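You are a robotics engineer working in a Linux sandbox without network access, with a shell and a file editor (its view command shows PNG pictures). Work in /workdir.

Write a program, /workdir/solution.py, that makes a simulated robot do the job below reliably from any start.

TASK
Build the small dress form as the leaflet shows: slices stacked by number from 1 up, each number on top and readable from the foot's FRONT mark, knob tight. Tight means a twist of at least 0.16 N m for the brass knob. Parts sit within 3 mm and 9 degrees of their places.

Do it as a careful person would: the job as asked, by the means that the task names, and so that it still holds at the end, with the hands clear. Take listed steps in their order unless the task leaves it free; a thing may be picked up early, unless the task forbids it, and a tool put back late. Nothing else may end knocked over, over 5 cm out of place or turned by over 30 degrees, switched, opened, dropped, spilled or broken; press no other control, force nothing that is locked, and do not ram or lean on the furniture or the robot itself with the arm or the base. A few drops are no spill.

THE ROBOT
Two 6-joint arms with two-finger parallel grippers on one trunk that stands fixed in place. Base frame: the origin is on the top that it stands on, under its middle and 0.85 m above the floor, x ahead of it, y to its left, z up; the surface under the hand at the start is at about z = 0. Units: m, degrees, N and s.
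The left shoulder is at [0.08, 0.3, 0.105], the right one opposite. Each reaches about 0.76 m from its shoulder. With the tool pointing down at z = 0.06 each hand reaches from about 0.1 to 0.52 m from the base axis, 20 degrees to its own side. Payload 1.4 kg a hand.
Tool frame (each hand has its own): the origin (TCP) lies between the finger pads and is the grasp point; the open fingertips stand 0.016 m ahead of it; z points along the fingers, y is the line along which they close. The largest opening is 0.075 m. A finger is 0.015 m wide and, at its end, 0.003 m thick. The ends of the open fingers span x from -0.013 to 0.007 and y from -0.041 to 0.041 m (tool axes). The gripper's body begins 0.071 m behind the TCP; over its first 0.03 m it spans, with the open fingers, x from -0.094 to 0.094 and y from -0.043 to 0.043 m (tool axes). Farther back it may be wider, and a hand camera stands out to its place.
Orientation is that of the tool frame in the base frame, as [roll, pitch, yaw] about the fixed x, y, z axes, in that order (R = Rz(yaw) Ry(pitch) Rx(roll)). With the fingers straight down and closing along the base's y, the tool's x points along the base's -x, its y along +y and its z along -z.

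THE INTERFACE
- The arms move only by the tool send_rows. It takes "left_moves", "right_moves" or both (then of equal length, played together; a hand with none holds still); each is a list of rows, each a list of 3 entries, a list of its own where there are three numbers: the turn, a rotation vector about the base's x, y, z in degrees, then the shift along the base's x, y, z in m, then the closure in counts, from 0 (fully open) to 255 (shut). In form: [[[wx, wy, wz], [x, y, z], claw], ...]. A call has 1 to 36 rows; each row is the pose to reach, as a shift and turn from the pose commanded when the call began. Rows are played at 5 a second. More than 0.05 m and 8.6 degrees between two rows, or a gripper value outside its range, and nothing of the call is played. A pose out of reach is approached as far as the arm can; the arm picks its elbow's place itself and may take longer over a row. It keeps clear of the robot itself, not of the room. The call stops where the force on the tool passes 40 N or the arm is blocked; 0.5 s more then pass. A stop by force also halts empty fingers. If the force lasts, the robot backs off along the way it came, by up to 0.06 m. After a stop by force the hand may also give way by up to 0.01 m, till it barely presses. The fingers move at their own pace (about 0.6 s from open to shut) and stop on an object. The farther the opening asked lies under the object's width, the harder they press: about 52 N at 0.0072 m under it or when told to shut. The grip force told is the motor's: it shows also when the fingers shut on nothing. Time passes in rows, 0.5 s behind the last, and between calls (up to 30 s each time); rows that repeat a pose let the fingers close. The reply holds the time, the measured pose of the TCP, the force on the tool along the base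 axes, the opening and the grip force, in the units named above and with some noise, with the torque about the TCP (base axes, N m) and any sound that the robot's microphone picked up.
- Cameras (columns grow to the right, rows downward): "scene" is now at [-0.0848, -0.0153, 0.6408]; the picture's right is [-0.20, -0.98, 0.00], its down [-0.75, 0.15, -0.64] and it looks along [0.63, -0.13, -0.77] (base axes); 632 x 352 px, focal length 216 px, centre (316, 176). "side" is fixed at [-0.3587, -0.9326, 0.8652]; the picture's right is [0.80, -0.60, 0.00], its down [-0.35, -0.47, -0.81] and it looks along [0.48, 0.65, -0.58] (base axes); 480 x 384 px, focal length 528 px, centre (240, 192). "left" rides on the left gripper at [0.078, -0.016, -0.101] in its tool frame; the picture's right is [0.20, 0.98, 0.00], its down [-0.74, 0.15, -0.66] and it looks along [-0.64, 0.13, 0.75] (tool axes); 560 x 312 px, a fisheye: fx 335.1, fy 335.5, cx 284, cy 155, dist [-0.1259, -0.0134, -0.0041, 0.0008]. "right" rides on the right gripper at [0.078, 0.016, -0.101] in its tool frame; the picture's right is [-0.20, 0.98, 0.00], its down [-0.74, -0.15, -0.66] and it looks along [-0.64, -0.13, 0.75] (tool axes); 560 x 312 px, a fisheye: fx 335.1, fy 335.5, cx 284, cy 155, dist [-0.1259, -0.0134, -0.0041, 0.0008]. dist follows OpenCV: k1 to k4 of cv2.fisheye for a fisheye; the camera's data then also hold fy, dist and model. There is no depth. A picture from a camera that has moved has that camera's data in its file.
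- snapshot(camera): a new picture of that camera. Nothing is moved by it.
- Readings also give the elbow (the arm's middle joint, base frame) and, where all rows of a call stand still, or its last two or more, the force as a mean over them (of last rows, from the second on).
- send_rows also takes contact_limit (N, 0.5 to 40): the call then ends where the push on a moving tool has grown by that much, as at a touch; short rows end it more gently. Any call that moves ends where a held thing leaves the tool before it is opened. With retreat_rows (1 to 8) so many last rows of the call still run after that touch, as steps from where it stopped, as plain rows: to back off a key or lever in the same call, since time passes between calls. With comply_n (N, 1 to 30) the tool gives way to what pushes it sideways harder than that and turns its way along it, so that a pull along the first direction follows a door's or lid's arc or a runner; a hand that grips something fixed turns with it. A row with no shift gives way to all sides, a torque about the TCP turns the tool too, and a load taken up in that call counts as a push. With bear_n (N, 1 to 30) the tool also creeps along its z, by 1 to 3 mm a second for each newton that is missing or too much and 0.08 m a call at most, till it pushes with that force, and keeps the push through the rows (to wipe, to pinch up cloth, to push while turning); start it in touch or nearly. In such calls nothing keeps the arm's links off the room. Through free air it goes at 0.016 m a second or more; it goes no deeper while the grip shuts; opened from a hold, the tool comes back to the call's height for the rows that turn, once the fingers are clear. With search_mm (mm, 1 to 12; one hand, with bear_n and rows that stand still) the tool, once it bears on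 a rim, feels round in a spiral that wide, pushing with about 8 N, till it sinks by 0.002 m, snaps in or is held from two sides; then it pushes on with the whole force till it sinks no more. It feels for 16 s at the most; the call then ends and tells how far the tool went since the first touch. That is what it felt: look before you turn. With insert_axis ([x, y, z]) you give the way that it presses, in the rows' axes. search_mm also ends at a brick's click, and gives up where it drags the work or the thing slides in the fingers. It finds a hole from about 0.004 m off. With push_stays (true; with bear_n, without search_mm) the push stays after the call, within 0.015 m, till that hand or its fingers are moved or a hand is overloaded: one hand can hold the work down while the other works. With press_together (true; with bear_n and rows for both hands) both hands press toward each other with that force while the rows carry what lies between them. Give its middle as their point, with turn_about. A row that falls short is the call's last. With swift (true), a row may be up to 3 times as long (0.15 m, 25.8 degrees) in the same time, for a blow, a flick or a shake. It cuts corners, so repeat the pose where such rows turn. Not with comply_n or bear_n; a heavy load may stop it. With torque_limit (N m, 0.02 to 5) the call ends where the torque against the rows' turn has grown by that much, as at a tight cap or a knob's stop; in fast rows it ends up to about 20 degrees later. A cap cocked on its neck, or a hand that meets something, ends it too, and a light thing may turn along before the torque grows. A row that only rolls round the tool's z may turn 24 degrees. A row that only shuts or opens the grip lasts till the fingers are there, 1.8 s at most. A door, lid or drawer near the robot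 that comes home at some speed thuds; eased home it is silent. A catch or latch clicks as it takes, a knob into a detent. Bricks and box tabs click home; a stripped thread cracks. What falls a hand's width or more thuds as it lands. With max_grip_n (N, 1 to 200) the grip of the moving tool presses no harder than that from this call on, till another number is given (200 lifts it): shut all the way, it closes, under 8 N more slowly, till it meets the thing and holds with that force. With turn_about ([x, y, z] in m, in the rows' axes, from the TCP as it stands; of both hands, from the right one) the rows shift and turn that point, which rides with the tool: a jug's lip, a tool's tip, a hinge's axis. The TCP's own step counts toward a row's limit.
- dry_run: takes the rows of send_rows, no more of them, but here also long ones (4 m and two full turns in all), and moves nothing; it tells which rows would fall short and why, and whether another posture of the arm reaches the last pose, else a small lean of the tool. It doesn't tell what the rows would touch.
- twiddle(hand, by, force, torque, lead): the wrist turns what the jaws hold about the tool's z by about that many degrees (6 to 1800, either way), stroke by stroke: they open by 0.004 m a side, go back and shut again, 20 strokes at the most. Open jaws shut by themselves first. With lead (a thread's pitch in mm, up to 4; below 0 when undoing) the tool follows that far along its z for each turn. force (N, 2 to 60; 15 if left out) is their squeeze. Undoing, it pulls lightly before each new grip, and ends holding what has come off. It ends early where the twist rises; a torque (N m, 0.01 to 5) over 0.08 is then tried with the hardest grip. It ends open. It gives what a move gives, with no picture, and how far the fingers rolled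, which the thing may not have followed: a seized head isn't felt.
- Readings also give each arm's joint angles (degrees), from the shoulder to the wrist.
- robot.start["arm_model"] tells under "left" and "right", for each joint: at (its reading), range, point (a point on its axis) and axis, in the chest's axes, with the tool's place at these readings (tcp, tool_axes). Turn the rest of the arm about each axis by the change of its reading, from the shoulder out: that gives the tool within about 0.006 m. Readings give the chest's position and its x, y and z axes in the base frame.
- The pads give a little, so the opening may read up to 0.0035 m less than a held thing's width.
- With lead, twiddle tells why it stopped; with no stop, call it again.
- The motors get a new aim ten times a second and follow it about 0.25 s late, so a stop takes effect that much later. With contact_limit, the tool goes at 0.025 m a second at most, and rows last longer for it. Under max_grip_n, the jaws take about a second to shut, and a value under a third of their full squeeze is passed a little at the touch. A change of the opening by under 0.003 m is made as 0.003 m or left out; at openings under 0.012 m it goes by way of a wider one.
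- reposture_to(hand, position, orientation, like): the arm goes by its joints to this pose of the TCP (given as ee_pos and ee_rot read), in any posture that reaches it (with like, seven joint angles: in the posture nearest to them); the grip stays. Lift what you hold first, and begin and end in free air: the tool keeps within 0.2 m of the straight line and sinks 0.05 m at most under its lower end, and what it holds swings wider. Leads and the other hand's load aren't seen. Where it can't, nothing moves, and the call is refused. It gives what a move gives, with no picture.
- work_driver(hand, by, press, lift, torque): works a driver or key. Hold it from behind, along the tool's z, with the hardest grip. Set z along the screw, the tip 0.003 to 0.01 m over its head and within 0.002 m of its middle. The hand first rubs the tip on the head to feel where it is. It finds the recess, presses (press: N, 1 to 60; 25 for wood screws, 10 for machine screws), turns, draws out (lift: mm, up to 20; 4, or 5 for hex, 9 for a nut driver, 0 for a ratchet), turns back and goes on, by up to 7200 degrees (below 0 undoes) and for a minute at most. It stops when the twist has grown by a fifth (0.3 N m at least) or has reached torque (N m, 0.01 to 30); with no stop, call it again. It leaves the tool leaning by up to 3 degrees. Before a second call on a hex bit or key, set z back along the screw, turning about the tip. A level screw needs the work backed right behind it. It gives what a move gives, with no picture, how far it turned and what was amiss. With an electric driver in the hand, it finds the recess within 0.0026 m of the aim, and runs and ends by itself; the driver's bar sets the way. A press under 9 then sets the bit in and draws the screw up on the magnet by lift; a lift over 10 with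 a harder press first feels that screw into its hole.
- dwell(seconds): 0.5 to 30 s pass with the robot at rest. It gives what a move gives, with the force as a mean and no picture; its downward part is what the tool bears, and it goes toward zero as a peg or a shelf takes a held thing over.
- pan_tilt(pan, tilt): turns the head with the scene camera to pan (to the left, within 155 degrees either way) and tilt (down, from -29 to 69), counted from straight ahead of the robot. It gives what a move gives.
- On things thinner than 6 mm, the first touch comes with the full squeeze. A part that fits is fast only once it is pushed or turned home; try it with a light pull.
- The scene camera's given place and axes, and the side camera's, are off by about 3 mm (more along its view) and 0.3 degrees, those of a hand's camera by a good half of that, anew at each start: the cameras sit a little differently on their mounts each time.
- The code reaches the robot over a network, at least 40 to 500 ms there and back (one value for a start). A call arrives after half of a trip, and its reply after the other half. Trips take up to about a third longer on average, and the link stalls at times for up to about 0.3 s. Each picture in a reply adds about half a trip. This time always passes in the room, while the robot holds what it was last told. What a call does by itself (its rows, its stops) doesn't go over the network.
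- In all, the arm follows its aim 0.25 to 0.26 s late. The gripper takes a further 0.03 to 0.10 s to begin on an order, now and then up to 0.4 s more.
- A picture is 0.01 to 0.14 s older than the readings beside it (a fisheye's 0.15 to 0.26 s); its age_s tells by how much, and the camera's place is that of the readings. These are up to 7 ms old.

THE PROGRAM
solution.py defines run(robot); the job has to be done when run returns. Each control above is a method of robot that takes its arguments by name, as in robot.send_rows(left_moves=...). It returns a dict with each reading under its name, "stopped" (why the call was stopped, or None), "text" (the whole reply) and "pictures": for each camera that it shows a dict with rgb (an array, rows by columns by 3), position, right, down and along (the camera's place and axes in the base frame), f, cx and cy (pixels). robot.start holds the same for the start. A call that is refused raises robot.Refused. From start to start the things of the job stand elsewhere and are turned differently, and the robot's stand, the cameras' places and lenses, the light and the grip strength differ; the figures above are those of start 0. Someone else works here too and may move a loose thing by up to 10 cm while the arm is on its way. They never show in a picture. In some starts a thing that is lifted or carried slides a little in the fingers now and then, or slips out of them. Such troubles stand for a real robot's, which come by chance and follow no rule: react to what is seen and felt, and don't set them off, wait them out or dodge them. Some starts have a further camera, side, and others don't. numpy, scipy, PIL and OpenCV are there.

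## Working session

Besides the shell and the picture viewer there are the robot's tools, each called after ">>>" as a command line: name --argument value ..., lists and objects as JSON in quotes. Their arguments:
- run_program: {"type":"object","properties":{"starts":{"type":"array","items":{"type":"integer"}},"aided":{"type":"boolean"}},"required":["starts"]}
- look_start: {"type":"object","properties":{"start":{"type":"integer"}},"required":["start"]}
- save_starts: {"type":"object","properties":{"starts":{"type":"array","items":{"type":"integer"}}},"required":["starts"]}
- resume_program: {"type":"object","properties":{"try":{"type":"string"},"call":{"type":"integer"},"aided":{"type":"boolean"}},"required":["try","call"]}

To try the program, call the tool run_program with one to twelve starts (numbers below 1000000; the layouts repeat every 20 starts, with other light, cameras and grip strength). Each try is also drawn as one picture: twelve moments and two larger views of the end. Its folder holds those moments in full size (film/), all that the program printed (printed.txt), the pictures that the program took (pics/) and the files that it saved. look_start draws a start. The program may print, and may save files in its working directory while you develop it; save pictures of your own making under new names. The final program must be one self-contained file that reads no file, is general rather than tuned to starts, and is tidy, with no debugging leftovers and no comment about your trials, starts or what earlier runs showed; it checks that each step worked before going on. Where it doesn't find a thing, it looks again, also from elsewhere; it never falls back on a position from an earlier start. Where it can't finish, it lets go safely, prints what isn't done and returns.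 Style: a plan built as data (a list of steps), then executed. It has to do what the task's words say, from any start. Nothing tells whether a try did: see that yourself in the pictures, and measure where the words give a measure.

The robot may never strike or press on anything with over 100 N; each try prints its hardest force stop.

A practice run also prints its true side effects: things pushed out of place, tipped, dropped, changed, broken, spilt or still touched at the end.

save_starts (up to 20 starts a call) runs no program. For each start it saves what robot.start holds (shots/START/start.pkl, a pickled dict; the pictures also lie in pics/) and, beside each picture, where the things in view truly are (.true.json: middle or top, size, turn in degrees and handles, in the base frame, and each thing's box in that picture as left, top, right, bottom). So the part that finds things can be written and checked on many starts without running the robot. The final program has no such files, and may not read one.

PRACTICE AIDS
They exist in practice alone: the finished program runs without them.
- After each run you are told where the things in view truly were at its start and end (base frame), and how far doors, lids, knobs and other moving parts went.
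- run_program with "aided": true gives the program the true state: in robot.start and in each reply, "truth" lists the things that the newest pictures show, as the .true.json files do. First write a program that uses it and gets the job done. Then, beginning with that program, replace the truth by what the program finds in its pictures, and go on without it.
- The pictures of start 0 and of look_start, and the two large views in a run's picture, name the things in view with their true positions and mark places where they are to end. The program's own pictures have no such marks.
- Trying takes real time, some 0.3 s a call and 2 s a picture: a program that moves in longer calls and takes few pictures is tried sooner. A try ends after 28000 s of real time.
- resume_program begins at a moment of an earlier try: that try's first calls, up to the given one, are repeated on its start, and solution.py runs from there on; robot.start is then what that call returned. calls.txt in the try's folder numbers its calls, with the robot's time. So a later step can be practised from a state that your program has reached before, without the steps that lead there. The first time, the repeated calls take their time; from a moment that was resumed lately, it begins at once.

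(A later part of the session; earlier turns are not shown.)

View /workdir/tmp/m0.png

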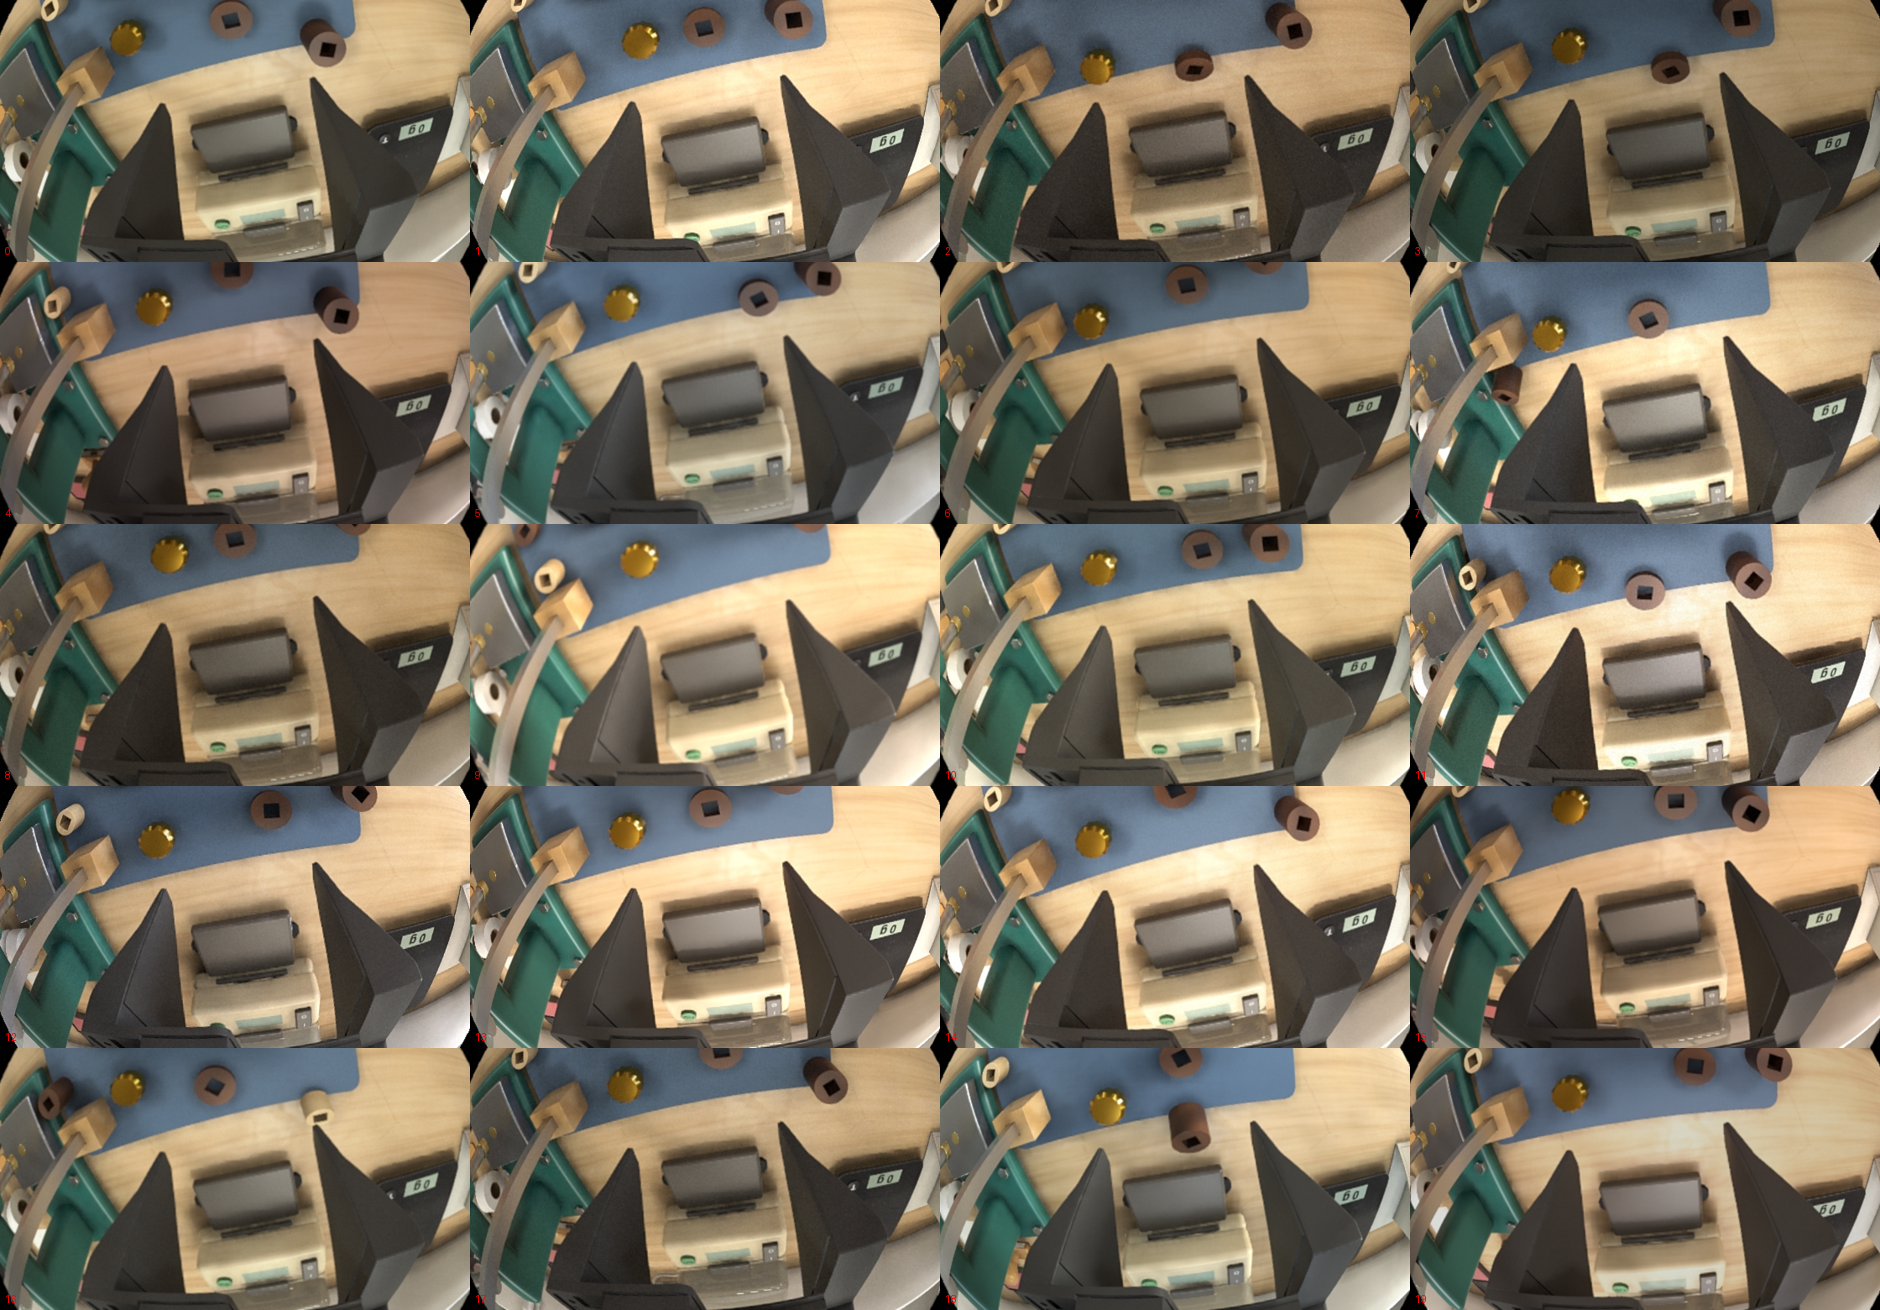

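View /workdir/tmp/m1.png

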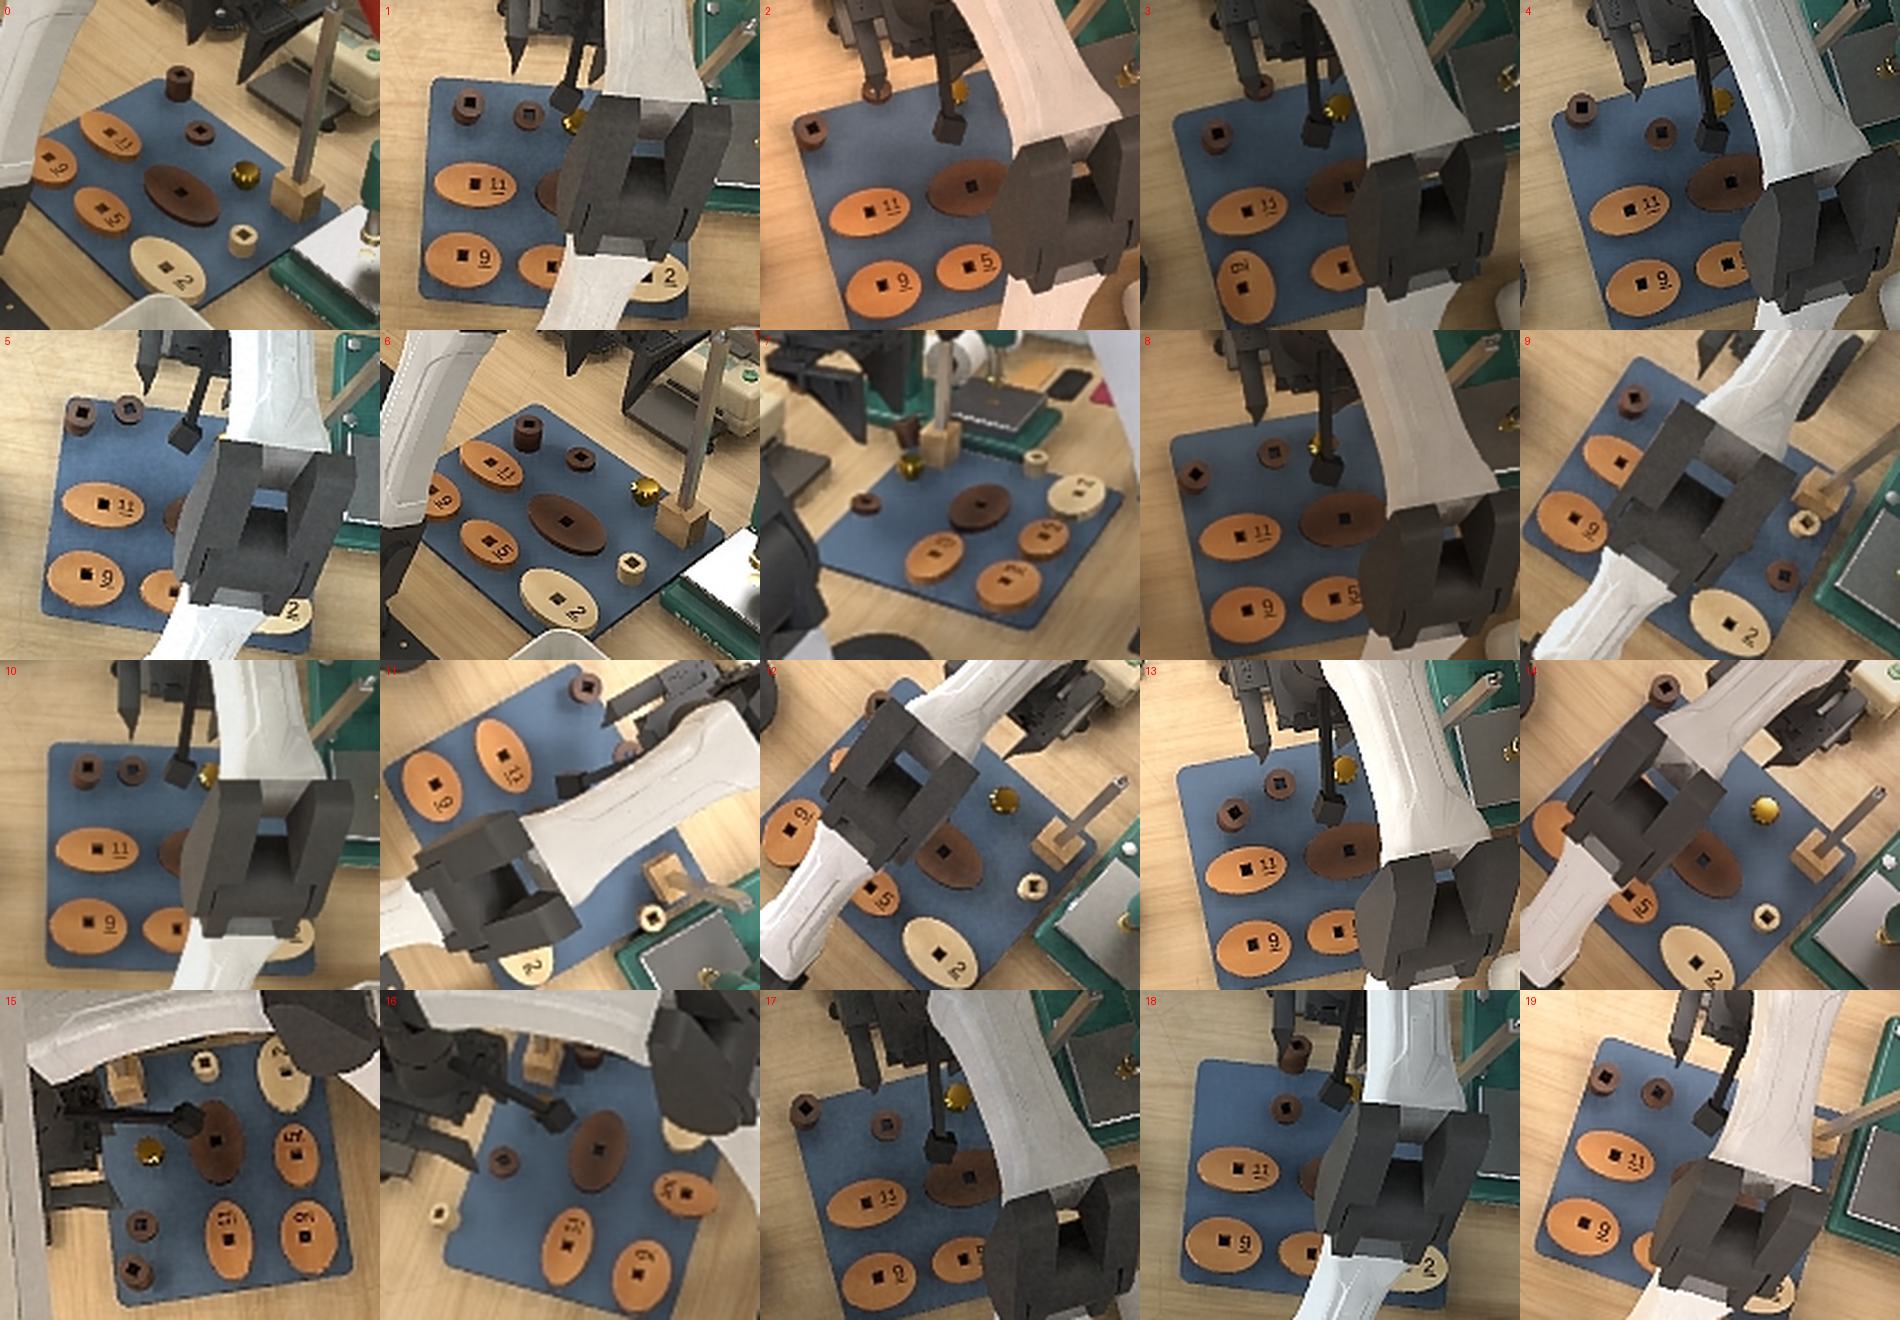

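```bash
mkdir -p /workdir/dev && cd /workdir && cat > dev/base0.py <<'EOF'
import pickle, time
import numpy as np
from scipy.spatial.transform import Rotation as Rot

def rot(axis, deg):
    return Rot.from_euler(axis, deg, degrees=True).as_matrix()
DOWN = np.diag([-1.0, 1.0, -1.0])
def tool(heading, tilt):
    return rot('z', heading) @ rot('y', -tilt) @ DOWN

class Dev:
    def __init__(s, robot):
        s.r = robot; s.last = robot.start; s.log = [('start', robot.start)]
        s.claw = {'left': 0, 'right': 0}
        s.cmd = {h: s.pose(h) for h in s.claw}
    def pose(s, h):
        return np.array(s.last[h + '_ee_pos']), rot('xyz', s.last[h + '_ee_rot'])
    def call(s, name, tag='', **kw):
        t = time.time()
        out = getattr(s.r, name)(**kw)
        if 'left_ee_pos' in out: s.last = out
        s.log.append((tag or name, out))
        print(name, tag, 'real %.1f' % (time.time() - t), 'sim', out.get('time'), list(out.get('pictures', {})), out.get('stopped'))
        return out
    def move(s, h, p, R, claw=None, step=0.03, turn=7, hold=0, **kw):
        p0, R0 = s.cmd[h]
        if claw is not None: s.claw[h] = claw
        d = np.array(p) - p0; w = Rot.from_matrix(R @ R0.T).as_rotvec(degrees=True)
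        n = int(max(1, np.ceil(np.linalg.norm(d) / step), np.ceil(np.linalg.norm(w) / turn)))
        rows = [[(w * k / n).tolist(), (d * k / n).tolist(), s.claw[h]] for k in list(range(1, n + 1)) + [n] * hold]
        out = s.call('send_rows', **{h + '_moves': rows}, **kw)
        s.cmd[h] = (np.array(p, float), R)
        pm, Rm = s.pose(h)
        print('   ', h, 'at', pm, 'err mm', np.round((pm - p) * 1e3, 1), 'deg', np.round(Rot.from_matrix(Rm @ R.T).as_rotvec(degrees=True), 1), out[h + '_joint angles'], out[h + '_force'], out[h+'_gripper_width'])
        return out
    def snap(s, cam, tag=''):
        return s.call('snapshot', tag or cam, camera=cam)
    def save(s):
        pickle.dump(s.log, open('log.pkl', 'wb'))
EOF
cat dev/base0.py - > solution.py <<'EOF'

def run(robot):
    d = Dev(robot)
    try:
        o = d.move('left', [0.36, 0.29, 0.20], tool(0, 20))
        print(o['text'])
        o = d.snap('left'); print(o['text']); print(o.keys())
        for y in (0.36, 0.24, 0.12):
            for z in (0.30, 0.20):
                d.move('left', [0.44, y, z], tool(0, 45)); d.snap('left')
        d.move('left', [0.30, 0.10, 0.25], tool(-90, 45))
        d.move('right', [0.36, -0.25, 0.16], tool(0, 10))
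        d.move('right', [0.28, -0.15, 0.25], tool(60, 45))
        d.snap('right'); d.snap('left'); d.snap('scene'); d.snap('side')
        o = d.call('dry_run', left_moves=[[[0,0,0],[0,0,0.5],0]]); print(o)
    finally:
        d.save()
EOF
```

```text
(no output)
```

>>> run_program --starts '[0]' --aided true

```text
start 0: the program ran to its end; ended at 25 s after 22 calls; force stops 0; side effects: none; picture: runs/002_start0/film.png
truly, at the start (base frame, m): dress form foot middle [0.285, -0.02, 0.018], turned -90.0 degrees; square spine middle [0.39, -0.427, 0.142], turned -90.0 degrees; thick column middle [0.422, -0.221, 0.023], turned -108.0 degrees; oval hem plate middle [0.305, -0.347, 0.013], turned -90.0 degrees; plywood slice middle [0.294, 0.287, 0.014], turned -90.0 degrees; plywood slice middle [0.222, -0.414, 0.014], turned -90.0 degrees; plywood slice middle [0.377, 0.379, 0.014], turned -90.0 degrees; plywood slice middle [0.211, 0.185, 0.014], turned -90.0 degrees; plywood slice middle [0.222, -0.317, 0.014], turned -90.0 degrees; plywood slice middle [0.211, 0.274, 0.014], turned -90.0 degrees; plywood slice middle [0.294, 0.387, 0.014], turned -90.0 degrees; plywood slice middle [0.297, 0.164, 0.014], turned 94.0 degrees; plywood slice middle [0.222, -0.225, 0.014], turned -90.0 degrees; plywood slice middle [0.377, 0.188, 0.014], turned -90.0 degrees; plywood slice middle [0.305, -0.234, 0.014], turned -90.0 degrees; plywood slice middle [0.211, 0.373, 0.014], turned -90.0 degrees
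truly, at the end (base frame, m): dress form foot middle [0.285, -0.02, 0.018], turned -90.0 degrees; square spine middle [0.39, -0.427, 0.142], turned -90.0 degrees; thick column middle [0.422, -0.221, 0.023], turned -108.0 degrees; oval hem plate middle [0.305, -0.347, 0.013], turned -90.0 degrees; plywood slice middle [0.294, 0.287, 0.014], turned -90.0 degrees; plywood slice middle [0.222, -0.414, 0.014], turned -90.0 degrees; plywood slice middle [0.377, 0.379, 0.014], turned -90.0 degrees; plywood slice middle [0.211, 0.185, 0.014], turned -90.0 degrees; plywood slice middle [0.222, -0.317, 0.014], turned -90.0 degrees; plywood slice middle [0.211, 0.274, 0.014], turned -90.0 degrees; plywood slice middle [0.294, 0.387, 0.014], turned -90.0 degrees; plywood slice middle [0.297, 0.164, 0.014], turned 94.0 degrees; plywood slice middle [0.222, -0.225, 0.014], turned -90.0 degrees; plywood slice middle [0.377, 0.188, 0.014], turned -90.0 degrees; plywood slice middle [0.305, -0.234, 0.014], turned -90.0 degrees; plywood slice middle [0.211, 0.373, 0.014], turned -90.0 degrees
t': 'row 1 (row 1: joint 4 at its end (1 is at the shoulder); short by 0.452 m and 0.0 degrees; no clear posture reaches the last pose from here)', 'truth': [{'name': 'dress form foot', 'centre': [0.285, -0.02, 0.018], 'size': [0.156, 0.116, 0.036], 'yaw': -90.0, 'tilt': 0, 'foot_top_z': [0.0, 0.036]}, {'name': 'square spine', 'centre': [0.39, -0.427, 0.142], 'size': [0.012, 0.012, 0.267], 'yaw': -90.0, 'tilt': 0, 'foot_top_z': [0.008, 0.275]}, {'name': 'thick column', 'centre': [0.422, -0.221, 0.023], 'size': [0.032, 0.032, 0.03], 'yaw': -108.0, 'tilt': 0, 'foot_top_z': [0.008, 0.038]}, {'name': 'oval hem plate', 'centre': [0.305, -0.347, 0.013], 'size': [0.096, 0.059, 0.009], 'yaw': -90.0, 'tilt':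 0, 'foot_top_z': [0.008, 0.017]}, {'name': 'plywood slice', 'centre': [0.294, 0.287, 0.014], 'size': [0.09, 0.058, 0.012], 'yaw': -90.0, 'tilt': 0, 'foot_top_z': [0.008, 0.02]}, {'name': 'plywood slice', 'centre': [0.222, -0.414, 0.014], 'size': [0.087, 0.056, 0.012], 'yaw': -90.0, 'tilt': 0, 'foot_top_z': [0.008, 0.02]}, {'name': 'plywood slice', 'centre': [0.377, 0.379, 0.014], 'size': [0.082, 0.054, 0.012], 'yaw': -90.0, 'tilt': 0, 'foot_top_z': [0.008, 0.02]}, {'name': 'plywood slice', 'centre': [0.211, 0.185, 0.014], 'size': [0.075, 0.05, 0.012], 'yaw': -90.0, 'tilt': 0, 'foot_top_z': [0.008, 0.02]}, {'name': 'plywood slice', 'centre': [0.222, -0.317, 0.014], 'size': [0.069, 0.046, 0.012], 'yaw': -90.0, 'tilt': 0, 'foot_top_z': [0.008, 0.02]}, {'name': 'plywood slice', 'centre': [0.211, 0.274, 0.014], 'size': [0.062, 0.042, 0.012], 'yaw': -90.0, 'tilt': 0, 'foot_top_z': [0.008, 0.02]}, {'name': 'plywood slice', 'centre': [0.294, 0.387, 0.014], 'size': [0.065, 0.049, 0.012], 'yaw': -90.0, 'tilt': 0, 'foot_top_z': [0.008, 0.02]}, {'name': 'plywood slice', 'centre': [0.297, 0.164, 0.014], 'size': [0.072, 0.053, 0.012], 'yaw': 94.0, 'tilt': 0, 'foot_top_z': [0.008, 0.02]}, {'name': 'plywood slice', 'centre': [0.222, -0.225, 0.014], 'size': [0.078, 0.058, 0.012], 'yaw': -90.0, 'tilt': 0, 'foot_top_z': [0.008, 0.02]}, {'name': 'plywood slice', 'centre': [0.377, 0.188, 0.014], 'size': [0.08, 0.054, 0.012], 'yaw': -90.0, 'tilt': 0, 'foot_top_z': [0.008, 0.02]}, {'name': 'plywood slice', 'centre': [0.305, -0.234, 0.014], 'size': [0.086, 0.048, 0.012], 'yaw': -90.0, 'tilt': 0, 'foot_top_z': [0.008, 0.02]}, {'name': 'plywood slice', 'centre': [0.211, 0.373, 0.014], 'size': [0.094, 0.042, 0.012], 'yaw': -90.0, 'tilt': 0, 'foot_top_z': [0.008, 0.02]}], 'pictures': {}}
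```

```bash
cd /workdir/runs/002_start0; ls . pics; grep -v "^{" printed.txt | cut -c1-260 | head -90
```

```text
.:
calls.txt
film
film.png
log.pkl
pics
printed.txt
solution.py

pics:
000_left.json
000_left.png
000_right.json
000_right.png
000_scene.json
000_scene.png
000_side.json
000_side.png
002_left.json
002_left.png
004_left.json
004_left.png
007_left.json
007_left.png
009_left.json
009_left.png
011_left.json
011_left.png
014_left.json
014_left.png
016_left.json
016_left.png
021_right.json
021_right.png
022_left.json
022_left.png
023_scene.json
023_scene.png
024_side.json
024_side.png
send_rows  real 1.0 sim 1.5 [] None
    left at [0.3588 0.289  0.2   ] err mm [-1.2 -1.   0. ] deg [-0.7  1.4 -0.8] [1.7, 0.6, 0.0, 86.4, 74.4, 89.6, 1.1] [2.6, 0.1, 3.2] 0.075
time: 1.5
left_ee_pos: [0.3588, 0.289, 0.2]
left_ee_rot: [-179.2, 18.6, 179.5]
left_force: [2.6, 0.1, 3.2]
left_moment: [-0.04, 0.02, -0.04]
left_gripper_width: 0.075
left_grasp_force: 0.1
left_joint angles: [1.7, 0.6, 0.0, 86.4, 74.4, 89.6, 1.1]
left_elbow: [0.0829, 0.299, 0.3691]
right_ee_pos: [0.3993, -0.2917, 0.1229]
right_ee_rot: [178.8, -0.4, 179.7]
right_force: [1.1, 0.8, -0.2]
right_moment: [0.03, -0.01, 0.0]
right_gripper_width: 0.075
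right_grasp_force: 0.0
right_joint angles: [0.7, 25.5, 0.0, 73.9, 81.1, 88.8, 1.0]
right_elbow: [0.1939, -0.2979, 0.3432]
left joints allow a turn about the tool's z of: [120.0, -120.0]
chest position: [0.0, -0.0001, 0.1052]
chest axes: [[1.0, 0.0, 0.0], [0.0, 1.0, 0.0], [0.0, 0.0, 1.0]]
head pan, tilt: [-11.5, 50.2]
snapshot left real 1.1 sim None ['left'] None
taken
dict_keys(['stopped', 'text', 'taken', 'truth', 'pictures'])
send_rows  real 1.2 sim 3.7 [] None
    left at [0.4312 0.3601 0.2962] err mm [-8.8  0.1 -3.8] deg [0.3 1.8 1.5] [-11.2, 2.3, 0.0, 69.7, 65.2, 83.6, -7.3] [-2.7, -1.2, -2.2] 0.075
snapshot left real 0.8 sim None ['left'] None
send_rows  real 1.2 sim 5.7 [] None
    left at [0.4349 0.3592 0.1896] err mm [ -5.1  -0.8 -10.4] deg [-0.3  3.7  0.8] [-11.2, -3.2, 0.0, 99.9, 42.5, 83.0, -7.6] [3.4, -0.8, 0.7] 0.075
snapshot left real 0.8 sim None ['left'] None
send_rows  real 1.4 sim 8.2 [] None
    left at [0.4412 0.2396 0.3026] err mm [ 1.2 -0.4  2.6] deg [-0.5 -1.4 -1.6] [11.0, 1.8, 0.0, 70.5, 61.7, 96.5, 6.9] [-2.7, 1.1, -4.0] 0.075
snapshot left real 0.7 sim None ['left'] None
send_rows  real 1.1 sim 10.2 [] None
    left at [0.4346 0.2413 0.1895] err mm [ -5.4   1.3 -10.5] deg [ 0.5  3.8 -1. ] [11.1, -3.2, 0.0, 99.9, 42.6, 97.0, 7.4] [2.8, -0.5, 1.7] 0.075
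snapshot left real 0.8 sim None ['left'] None
send_rows  real 1.5 sim 12.6 [] None
    left at [0.4428 0.114  0.3078] err mm [ 2.8 -6.   7.8] deg [-1.7 -2.  -1.7] [31.6, 14.3, 0.0, 54.0, 68.2, 110.2, 22.3] [-2.3, 2.5, -3.0] 0.075
snapshot left real 0.8 sim None ['left'] None
send_rows  real 1.1 sim 14.6 [] None
    left at [0.435  0.121  0.1875] err mm [ -5.    1.  -12.5] deg [ 1.8  3.7 -1. ] [31.5, 7.8, 0.0, 88.2, 47.5, 110.8, 22.8] [2.5, -1.4, 2.3] 0.075
snapshot left real 0.8 sim None ['left'] None
send_rows  real 2.3 sim 18.5 [] None
    left at [0.3013 0.1011 0.248 ] err mm [ 1.3  1.1 -2. ] deg [ 0.5 -0.7  1.5] [25.6, -4.6, 0.0, 85.8, 74.1, 51.7, -54.5] [-3.2, -0.5, -2.8] 0.075
send_rows  real 1.0 sim 19.9 [] None
    right at [ 0.3577 -0.2503  0.1603] err mm [-2.3 -0.3  0.3] deg [1.1 1.9 1.4] [8.4, 9.0, 0.0, 86.0, 76.8, 89.9, 7.2] [3.3, 0.2, 2.0] 0.075
send_rows  real 1.7 sim 22.7 [] None
    right at [ 0.2804 -0.1552  0.2494] err mm [ 0.4 -5.2 -0.6] deg [-1.1  1.7 -2.6] [22.7, -22.0, 0.0, 100.0, 64.6, 66.6, -26.3] [0.8, -0.2, 2.0] 0.075
snapshot right real 0.9 sim None ['right'] None
snapshot left real 1.0 sim None ['left'] None
snapshot scene real 0.5 sim None ['scene'] None
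snapshot side real 0.5 sim None ['side'] None
dry_run  real 0.3 sim None [] None
```

```bash
cd /workdir; python3 -c "
from PIL import Image
p='runs/002_start0/pics/'
W=Image.new('RGB',(980*2,546*3))
for i,n in enumerate(['004','007','009','011','014','016']):
    W.paste(Image.open(p+n+'_left.png').rotate(180).resize((980,546),Image.LANCZOS),(980*(i%2),546*(i//2)))
W.save('tmp/m0.png')
W=Image.new('RGB',(980*2,546*2))
for i,n in enumerate(['021_right','022_left']):
    W.paste(Image.open(p+n+'.png').rotate(180).resize((980,546),Image.LANCZOS),(980*(i%2),0))
W.paste(Image.open(p+'023_scene.png').crop((130,40,450,218)).resize((980,546),Image.LANCZOS),(0,546))
W.paste(Image.open(p+'024_side.png').crop((100,30,400,197)).resize((980,546),Image.LANCZOS),(980,546))
W.save('tmp/m1.png')
"
```

```text
(no output)
```

View /workdir/tmp/m0.png

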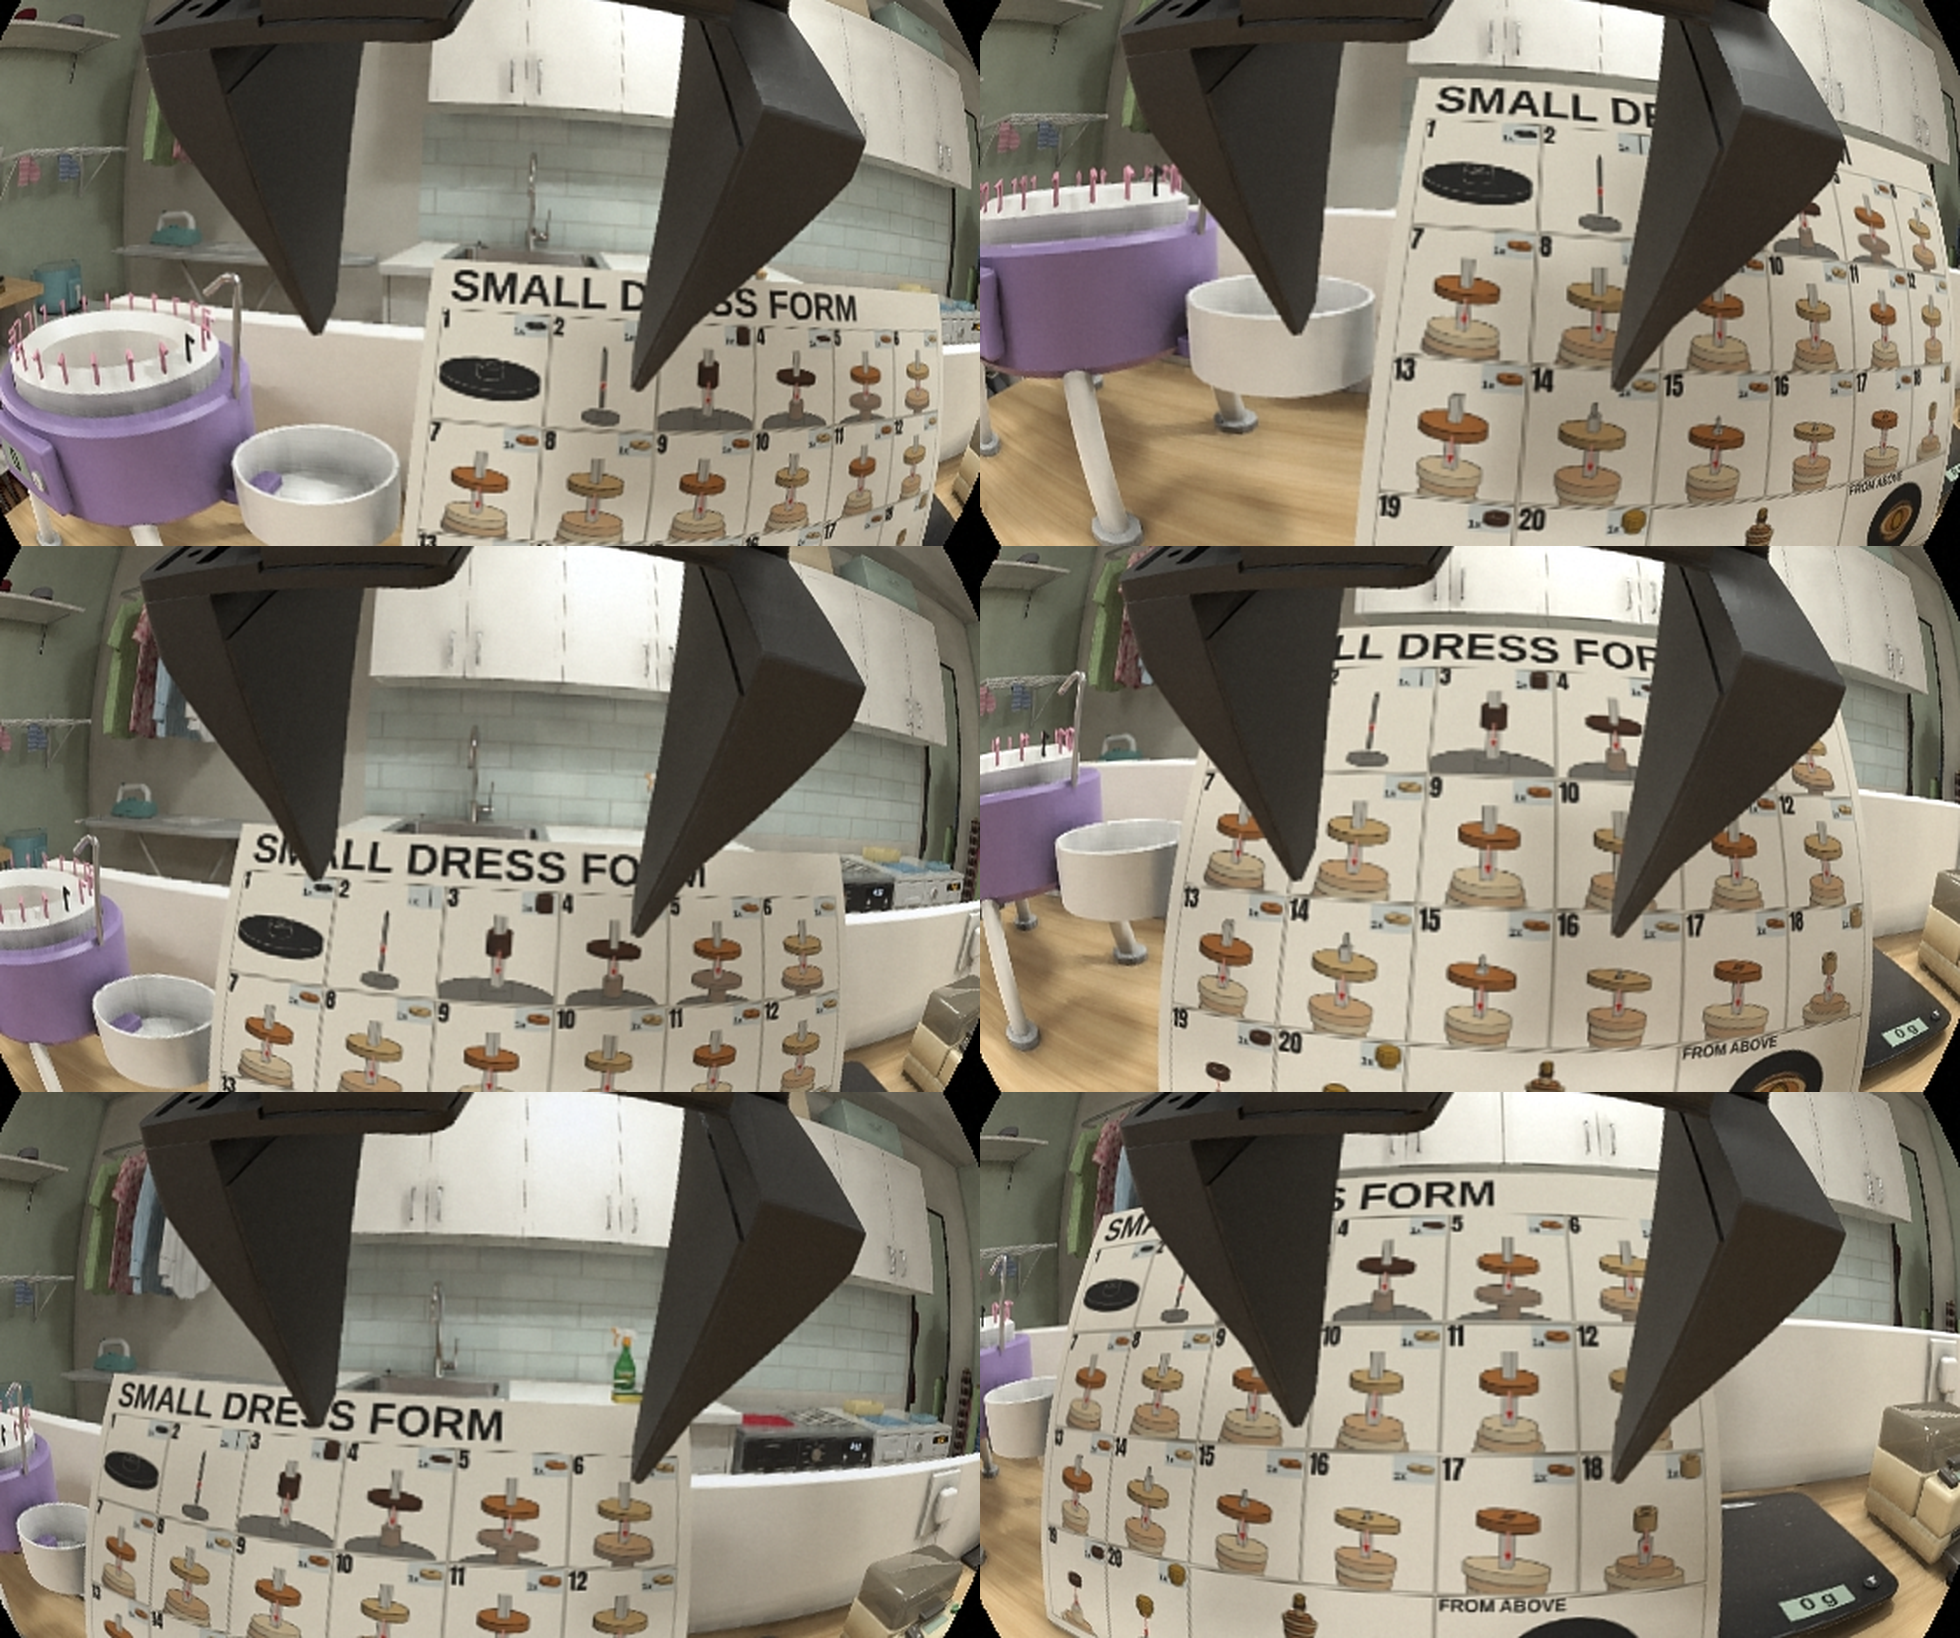

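View /workdir/tmp/m1.png

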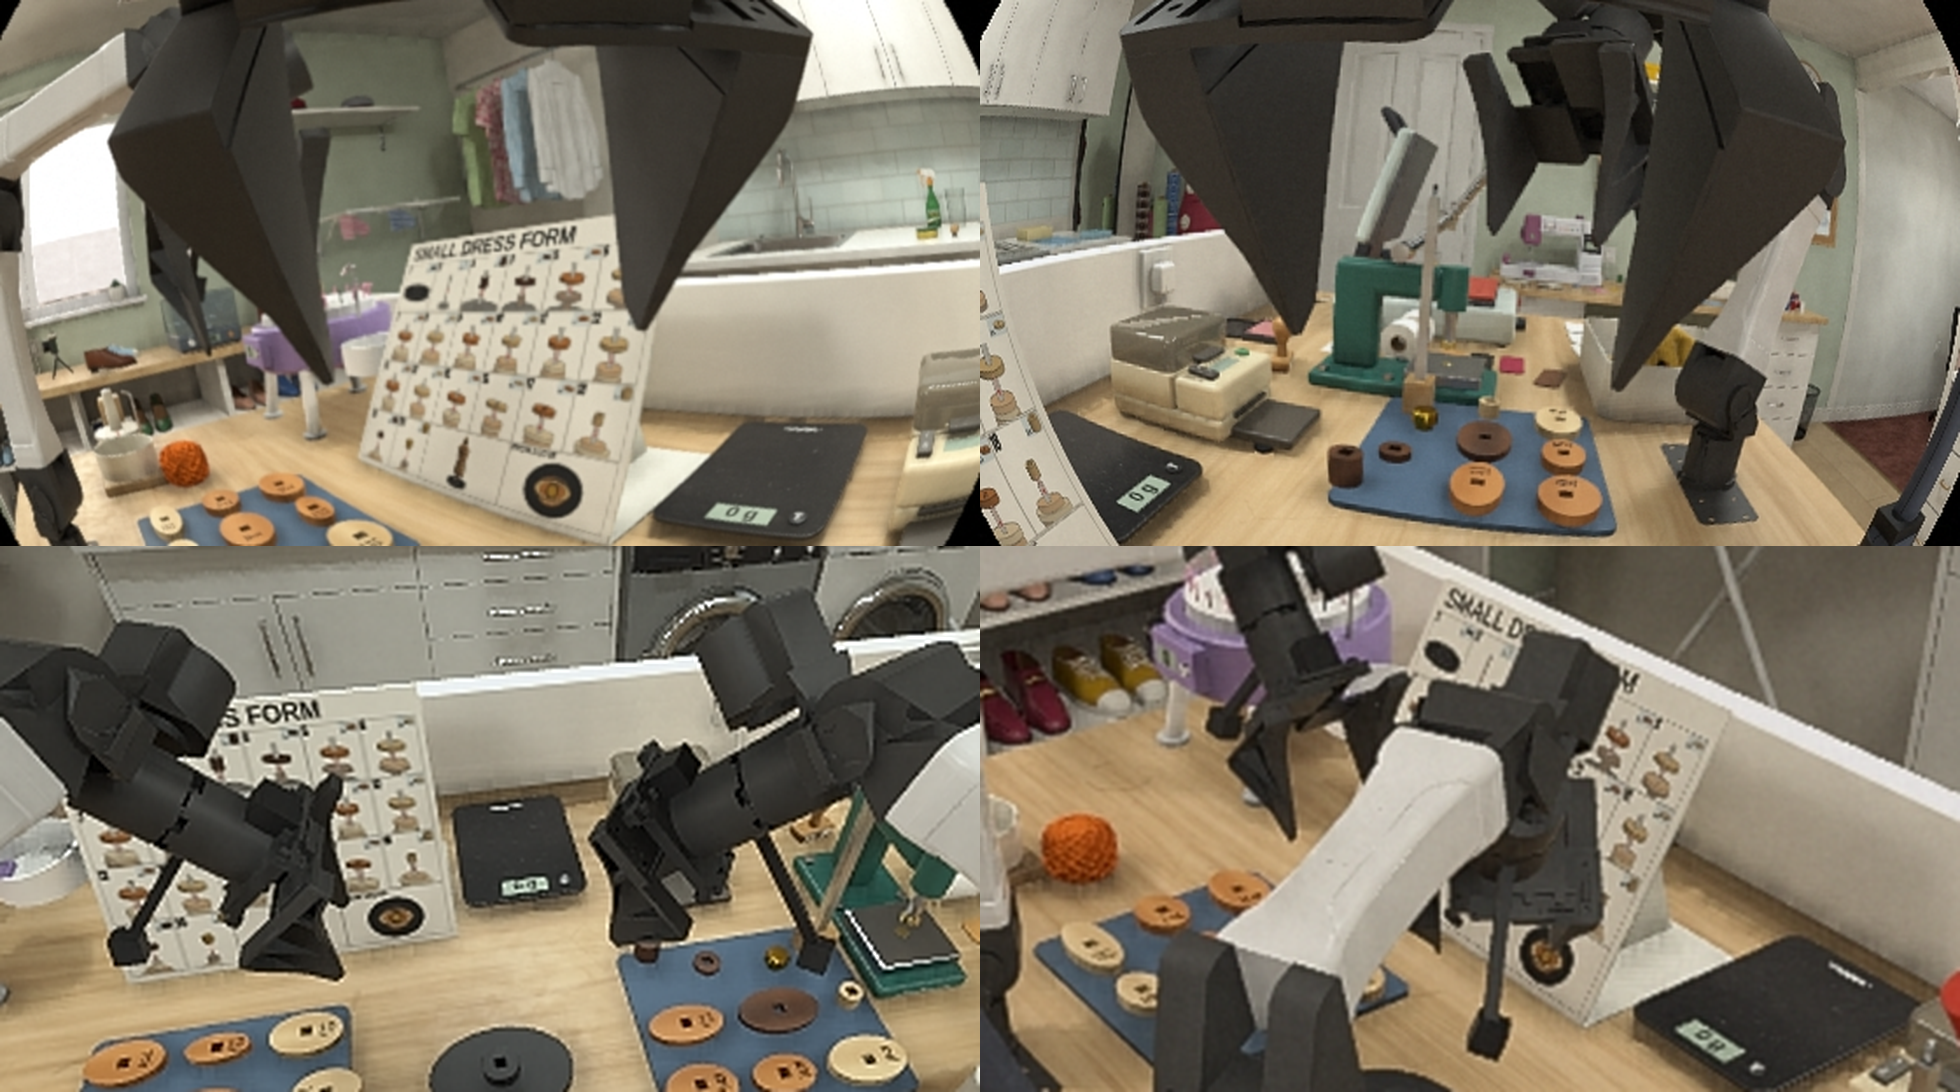

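```bash
cd /workdir; cat > dev/kin0.py <<'EOF'
import pickle, numpy as np
from scipy.spatial.transform import Rotation as Rot
J=[0,1,3,4,5,6]
class Kin:
    def __init__(s,start,h):
        m=start['arm_model'][h]; c=np.array(start['chest position'])
        s.at=np.array(m['at'])[J]; s.pt=np.array(m['point'])[J]+c; s.ax=np.array(m['axis'])[J]; s.ax/=np.linalg.norm(s.ax,axis=1)[:,None]
        s.tcp=np.array(m['tcp'])+c; s.R=Rot.from_matrix(np.array(m['tool_axes']).T).as_matrix()
    def fk(s,q):
        R=np.eye(3); t=np.zeros(3)
        for a,p,d in zip(s.ax,s.pt,np.radians(q-s.at)):
            r=Rot.from_rotvec(a*d).as_matrix()
            t=t+R@(p-r@p); R=R@r
        return R@s.tcp+t,R@s.R
if __name__=='__main__':
    L=pickle.load(open('runs/002_start0/log.pkl','rb'))
    for h in ('left','right'):
        k=Kin(L[0][1],h)
        for tag,o in L:
            if h+'_ee_pos' in o:
                p,R=k.fk(np.array(o[h+'_joint angles'])[J]); Rm=Rot.from_euler('xyz',o[h+'_ee_rot'],degrees=True).as_matrix()
                print(h,np.round((p-o[h+'_ee_pos'])*1e3,1),np.round(Rot.from_matrix(R@Rm.T).as_rotvec(degrees=True),2))
    for s in range(6):
      st=pickle.load(open(f'shots/{s}/start.pkl','rb'))
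      for h in ('left','right'):
        k=Kin(st,h); p,R=k.fk(np.array([0,0,90,0,90,0.])); 
        pic=st['pictures'][h]; Rm=Rot.from_euler('xyz',st[h+'_ee_rot'],degrees=True).as_matrix()
        print(s,h,np.round(p,4),np.round(Rot.from_matrix(R).as_euler('xyz',degrees=True),2),st[h+'_joint angles'],np.round(Rm.T@(pic['position']-st[h+'_ee_pos']),4),np.round(Rm.T@pic['along'],3))
    print([ (t,{a:b for a,b in o.items() if a not in('truth','pictures')}) for t,o in L if t in ('dry_run',)])
EOF
python3 dev/kin0.py
```

```text
left [0.1 0.2 0.6] [0.   0.02 0.01]
left [0.3 0.1 0.2] [ 0.03  0.01 -0.02]
left [ 0.2  0.2 -0.1] [0.01 0.02 0.04]
left [-0.   0.2  0.2] [0.01 0.01 0.06]
left [-0.   0.1  0.2] [0.   0.05 0.07]
left [0.  0.1 0.1] [-0.01  0.01  0.08]
left [-0.2 -0.4  0.5] [-0.06 -0.05 -0.14]
left [-0.1 -0.2 -0.1] [ 0.07  0.07 -0.04]
left [-0.1  0.2  0.4] [-0.01 -0.05  0.02]
left [ 0.2 -0.1  0.6] [-0.04 -0.01  0.04]
left [ 0.2 -0.1 -0.2] [0.   0.08 0.04]
right [-0.3  0.3 -0. ] [-0.01  0.12  0.11]
right [-0.3  0.  -0. ] [-0.01  0.12  0.01]
right [-0.3  0.  -0. ] [-0.01  0.12  0.01]
right [-0.3  0.  -0. ] [-0.01  0.12  0.01]
right [-0.3  0.  -0. ] [-0.01  0.12  0.01]
right [-0.3  0.  -0. ] [-0.01  0.12  0.01]
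right [-0.3  0.  -0. ] [-0.01  0.12  0.01]
right [-0.3  0.  -0. ] [-0.01  0.12  0.01]
right [-0.3  0.  -0. ] [-0.01  0.12  0.01]
right [-0.1  0.   0. ] [ 0.03 -0.02 -0.06]
right [ 0.2 -0.4  0.1] [-0.07 -0.06 -0.08]
0 left [0.5653 0.3    0.3853] [-56.9   90.   -56.89] [0.5, 25.0, 0.0, 76.0, 79.0, 88.8, 1.0] [ 0.0782 -0.0161 -0.1014] [-0.644  0.132  0.754]
0 right [ 0.5653 -0.3     0.3852] [-129.07   89.99 -129.07] [0.7, 25.5, 0.0, 73.9, 81.1, 88.8, 1.0] [ 0.0769  0.0159 -0.1013] [-0.643 -0.134  0.754]
1 left [0.5653 0.3001 0.3851] [-140.98   89.99 -140.98] [0.6, 25.0, 0.0, 76.2, 78.5, 88.9, 1.0] [ 0.078  -0.0156 -0.1009] [-0.643  0.133  0.754]
1 right [ 0.5653 -0.2998  0.3851] [-125.54   90.   -125.55] [0.5, 25.7, 0.0, 73.8, 81.1, 89.1, 1.2] [ 0.078   0.0154 -0.101 ] [-0.643 -0.133  0.754]
2 left [0.5653 0.3001 0.3853] [-52.27  89.99 -52.28] [0.7, 25.1, 0.0, 73.8, 81.2, 88.8, 1.0] [ 0.0776 -0.016  -0.1011] [-0.642  0.134  0.755]
2 right [ 0.5653 -0.2999  0.3851] [-153.02   89.99 -153.02] [0.5, 25.5, 0.0, 73.9, 81.2, 88.8, 1.1] [ 0.0783  0.0158 -0.1012] [-0.642 -0.133  0.755]
3 left [0.5652 0.2999 0.3851] [-95.18  90.   -95.18] [0.6, 25.1, 0.0, 73.4, 81.2, 89.1, 1.1] [ 0.0771 -0.0156 -0.1009] [-0.642  0.133  0.755]
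3 right [ 0.5653 -0.3001  0.3851] [-10.08  89.99 -10.08] [0.5, 25.5, 0.0, 73.9, 81.0, 88.9, 1.1] [ 0.0787  0.016  -0.101 ] [-0.643 -0.133  0.755]
4 left [0.5653 0.3    0.3852] [-123.25   90.   -123.25] [0.6, 24.8, 0.0, 76.4, 78.8, 89.1, 0.9] [ 0.0785 -0.016  -0.1011] [-0.643  0.133  0.754]
4 right [ 0.5654 -0.3     0.3851] [-36.29  90.   -36.29] [0.5, 25.5, 0.0, 73.7, 80.8, 89.0, 1.0] [ 0.0767  0.0151 -0.1012] [-0.643 -0.133  0.754]
5 left [0.5655 0.3001 0.3853] [75.31 89.99 75.31] [0.6, 24.9, 0.0, 78.3, 76.8, 88.8, 1.1] [ 0.0772 -0.0153 -0.1011] [-0.643  0.131  0.755]
5 right [ 0.5655 -0.2999  0.3851] [150.94  89.99 150.94] [0.6, 26.7, 0.0, 71.6, 83.6, 89.1, 0.9] [ 0.0787  0.0153 -0.1011] [-0.642 -0.134  0.755]
[('dry_run', {'stopped': None, 'text': 'left hand would fall short: row 1 (row 1: joint 4 at its end (1 is at the shoulder); short by 0.452 m and 0.0 degrees; no clear posture reaches the last pose from here)', 'left hand would fall short': 'row 1 (row 1: joint 4 at its end (1 is at the shoulder); short by 0.452 m and 0.0 degrees; no clear posture reaches the last pose from here)'})]
```

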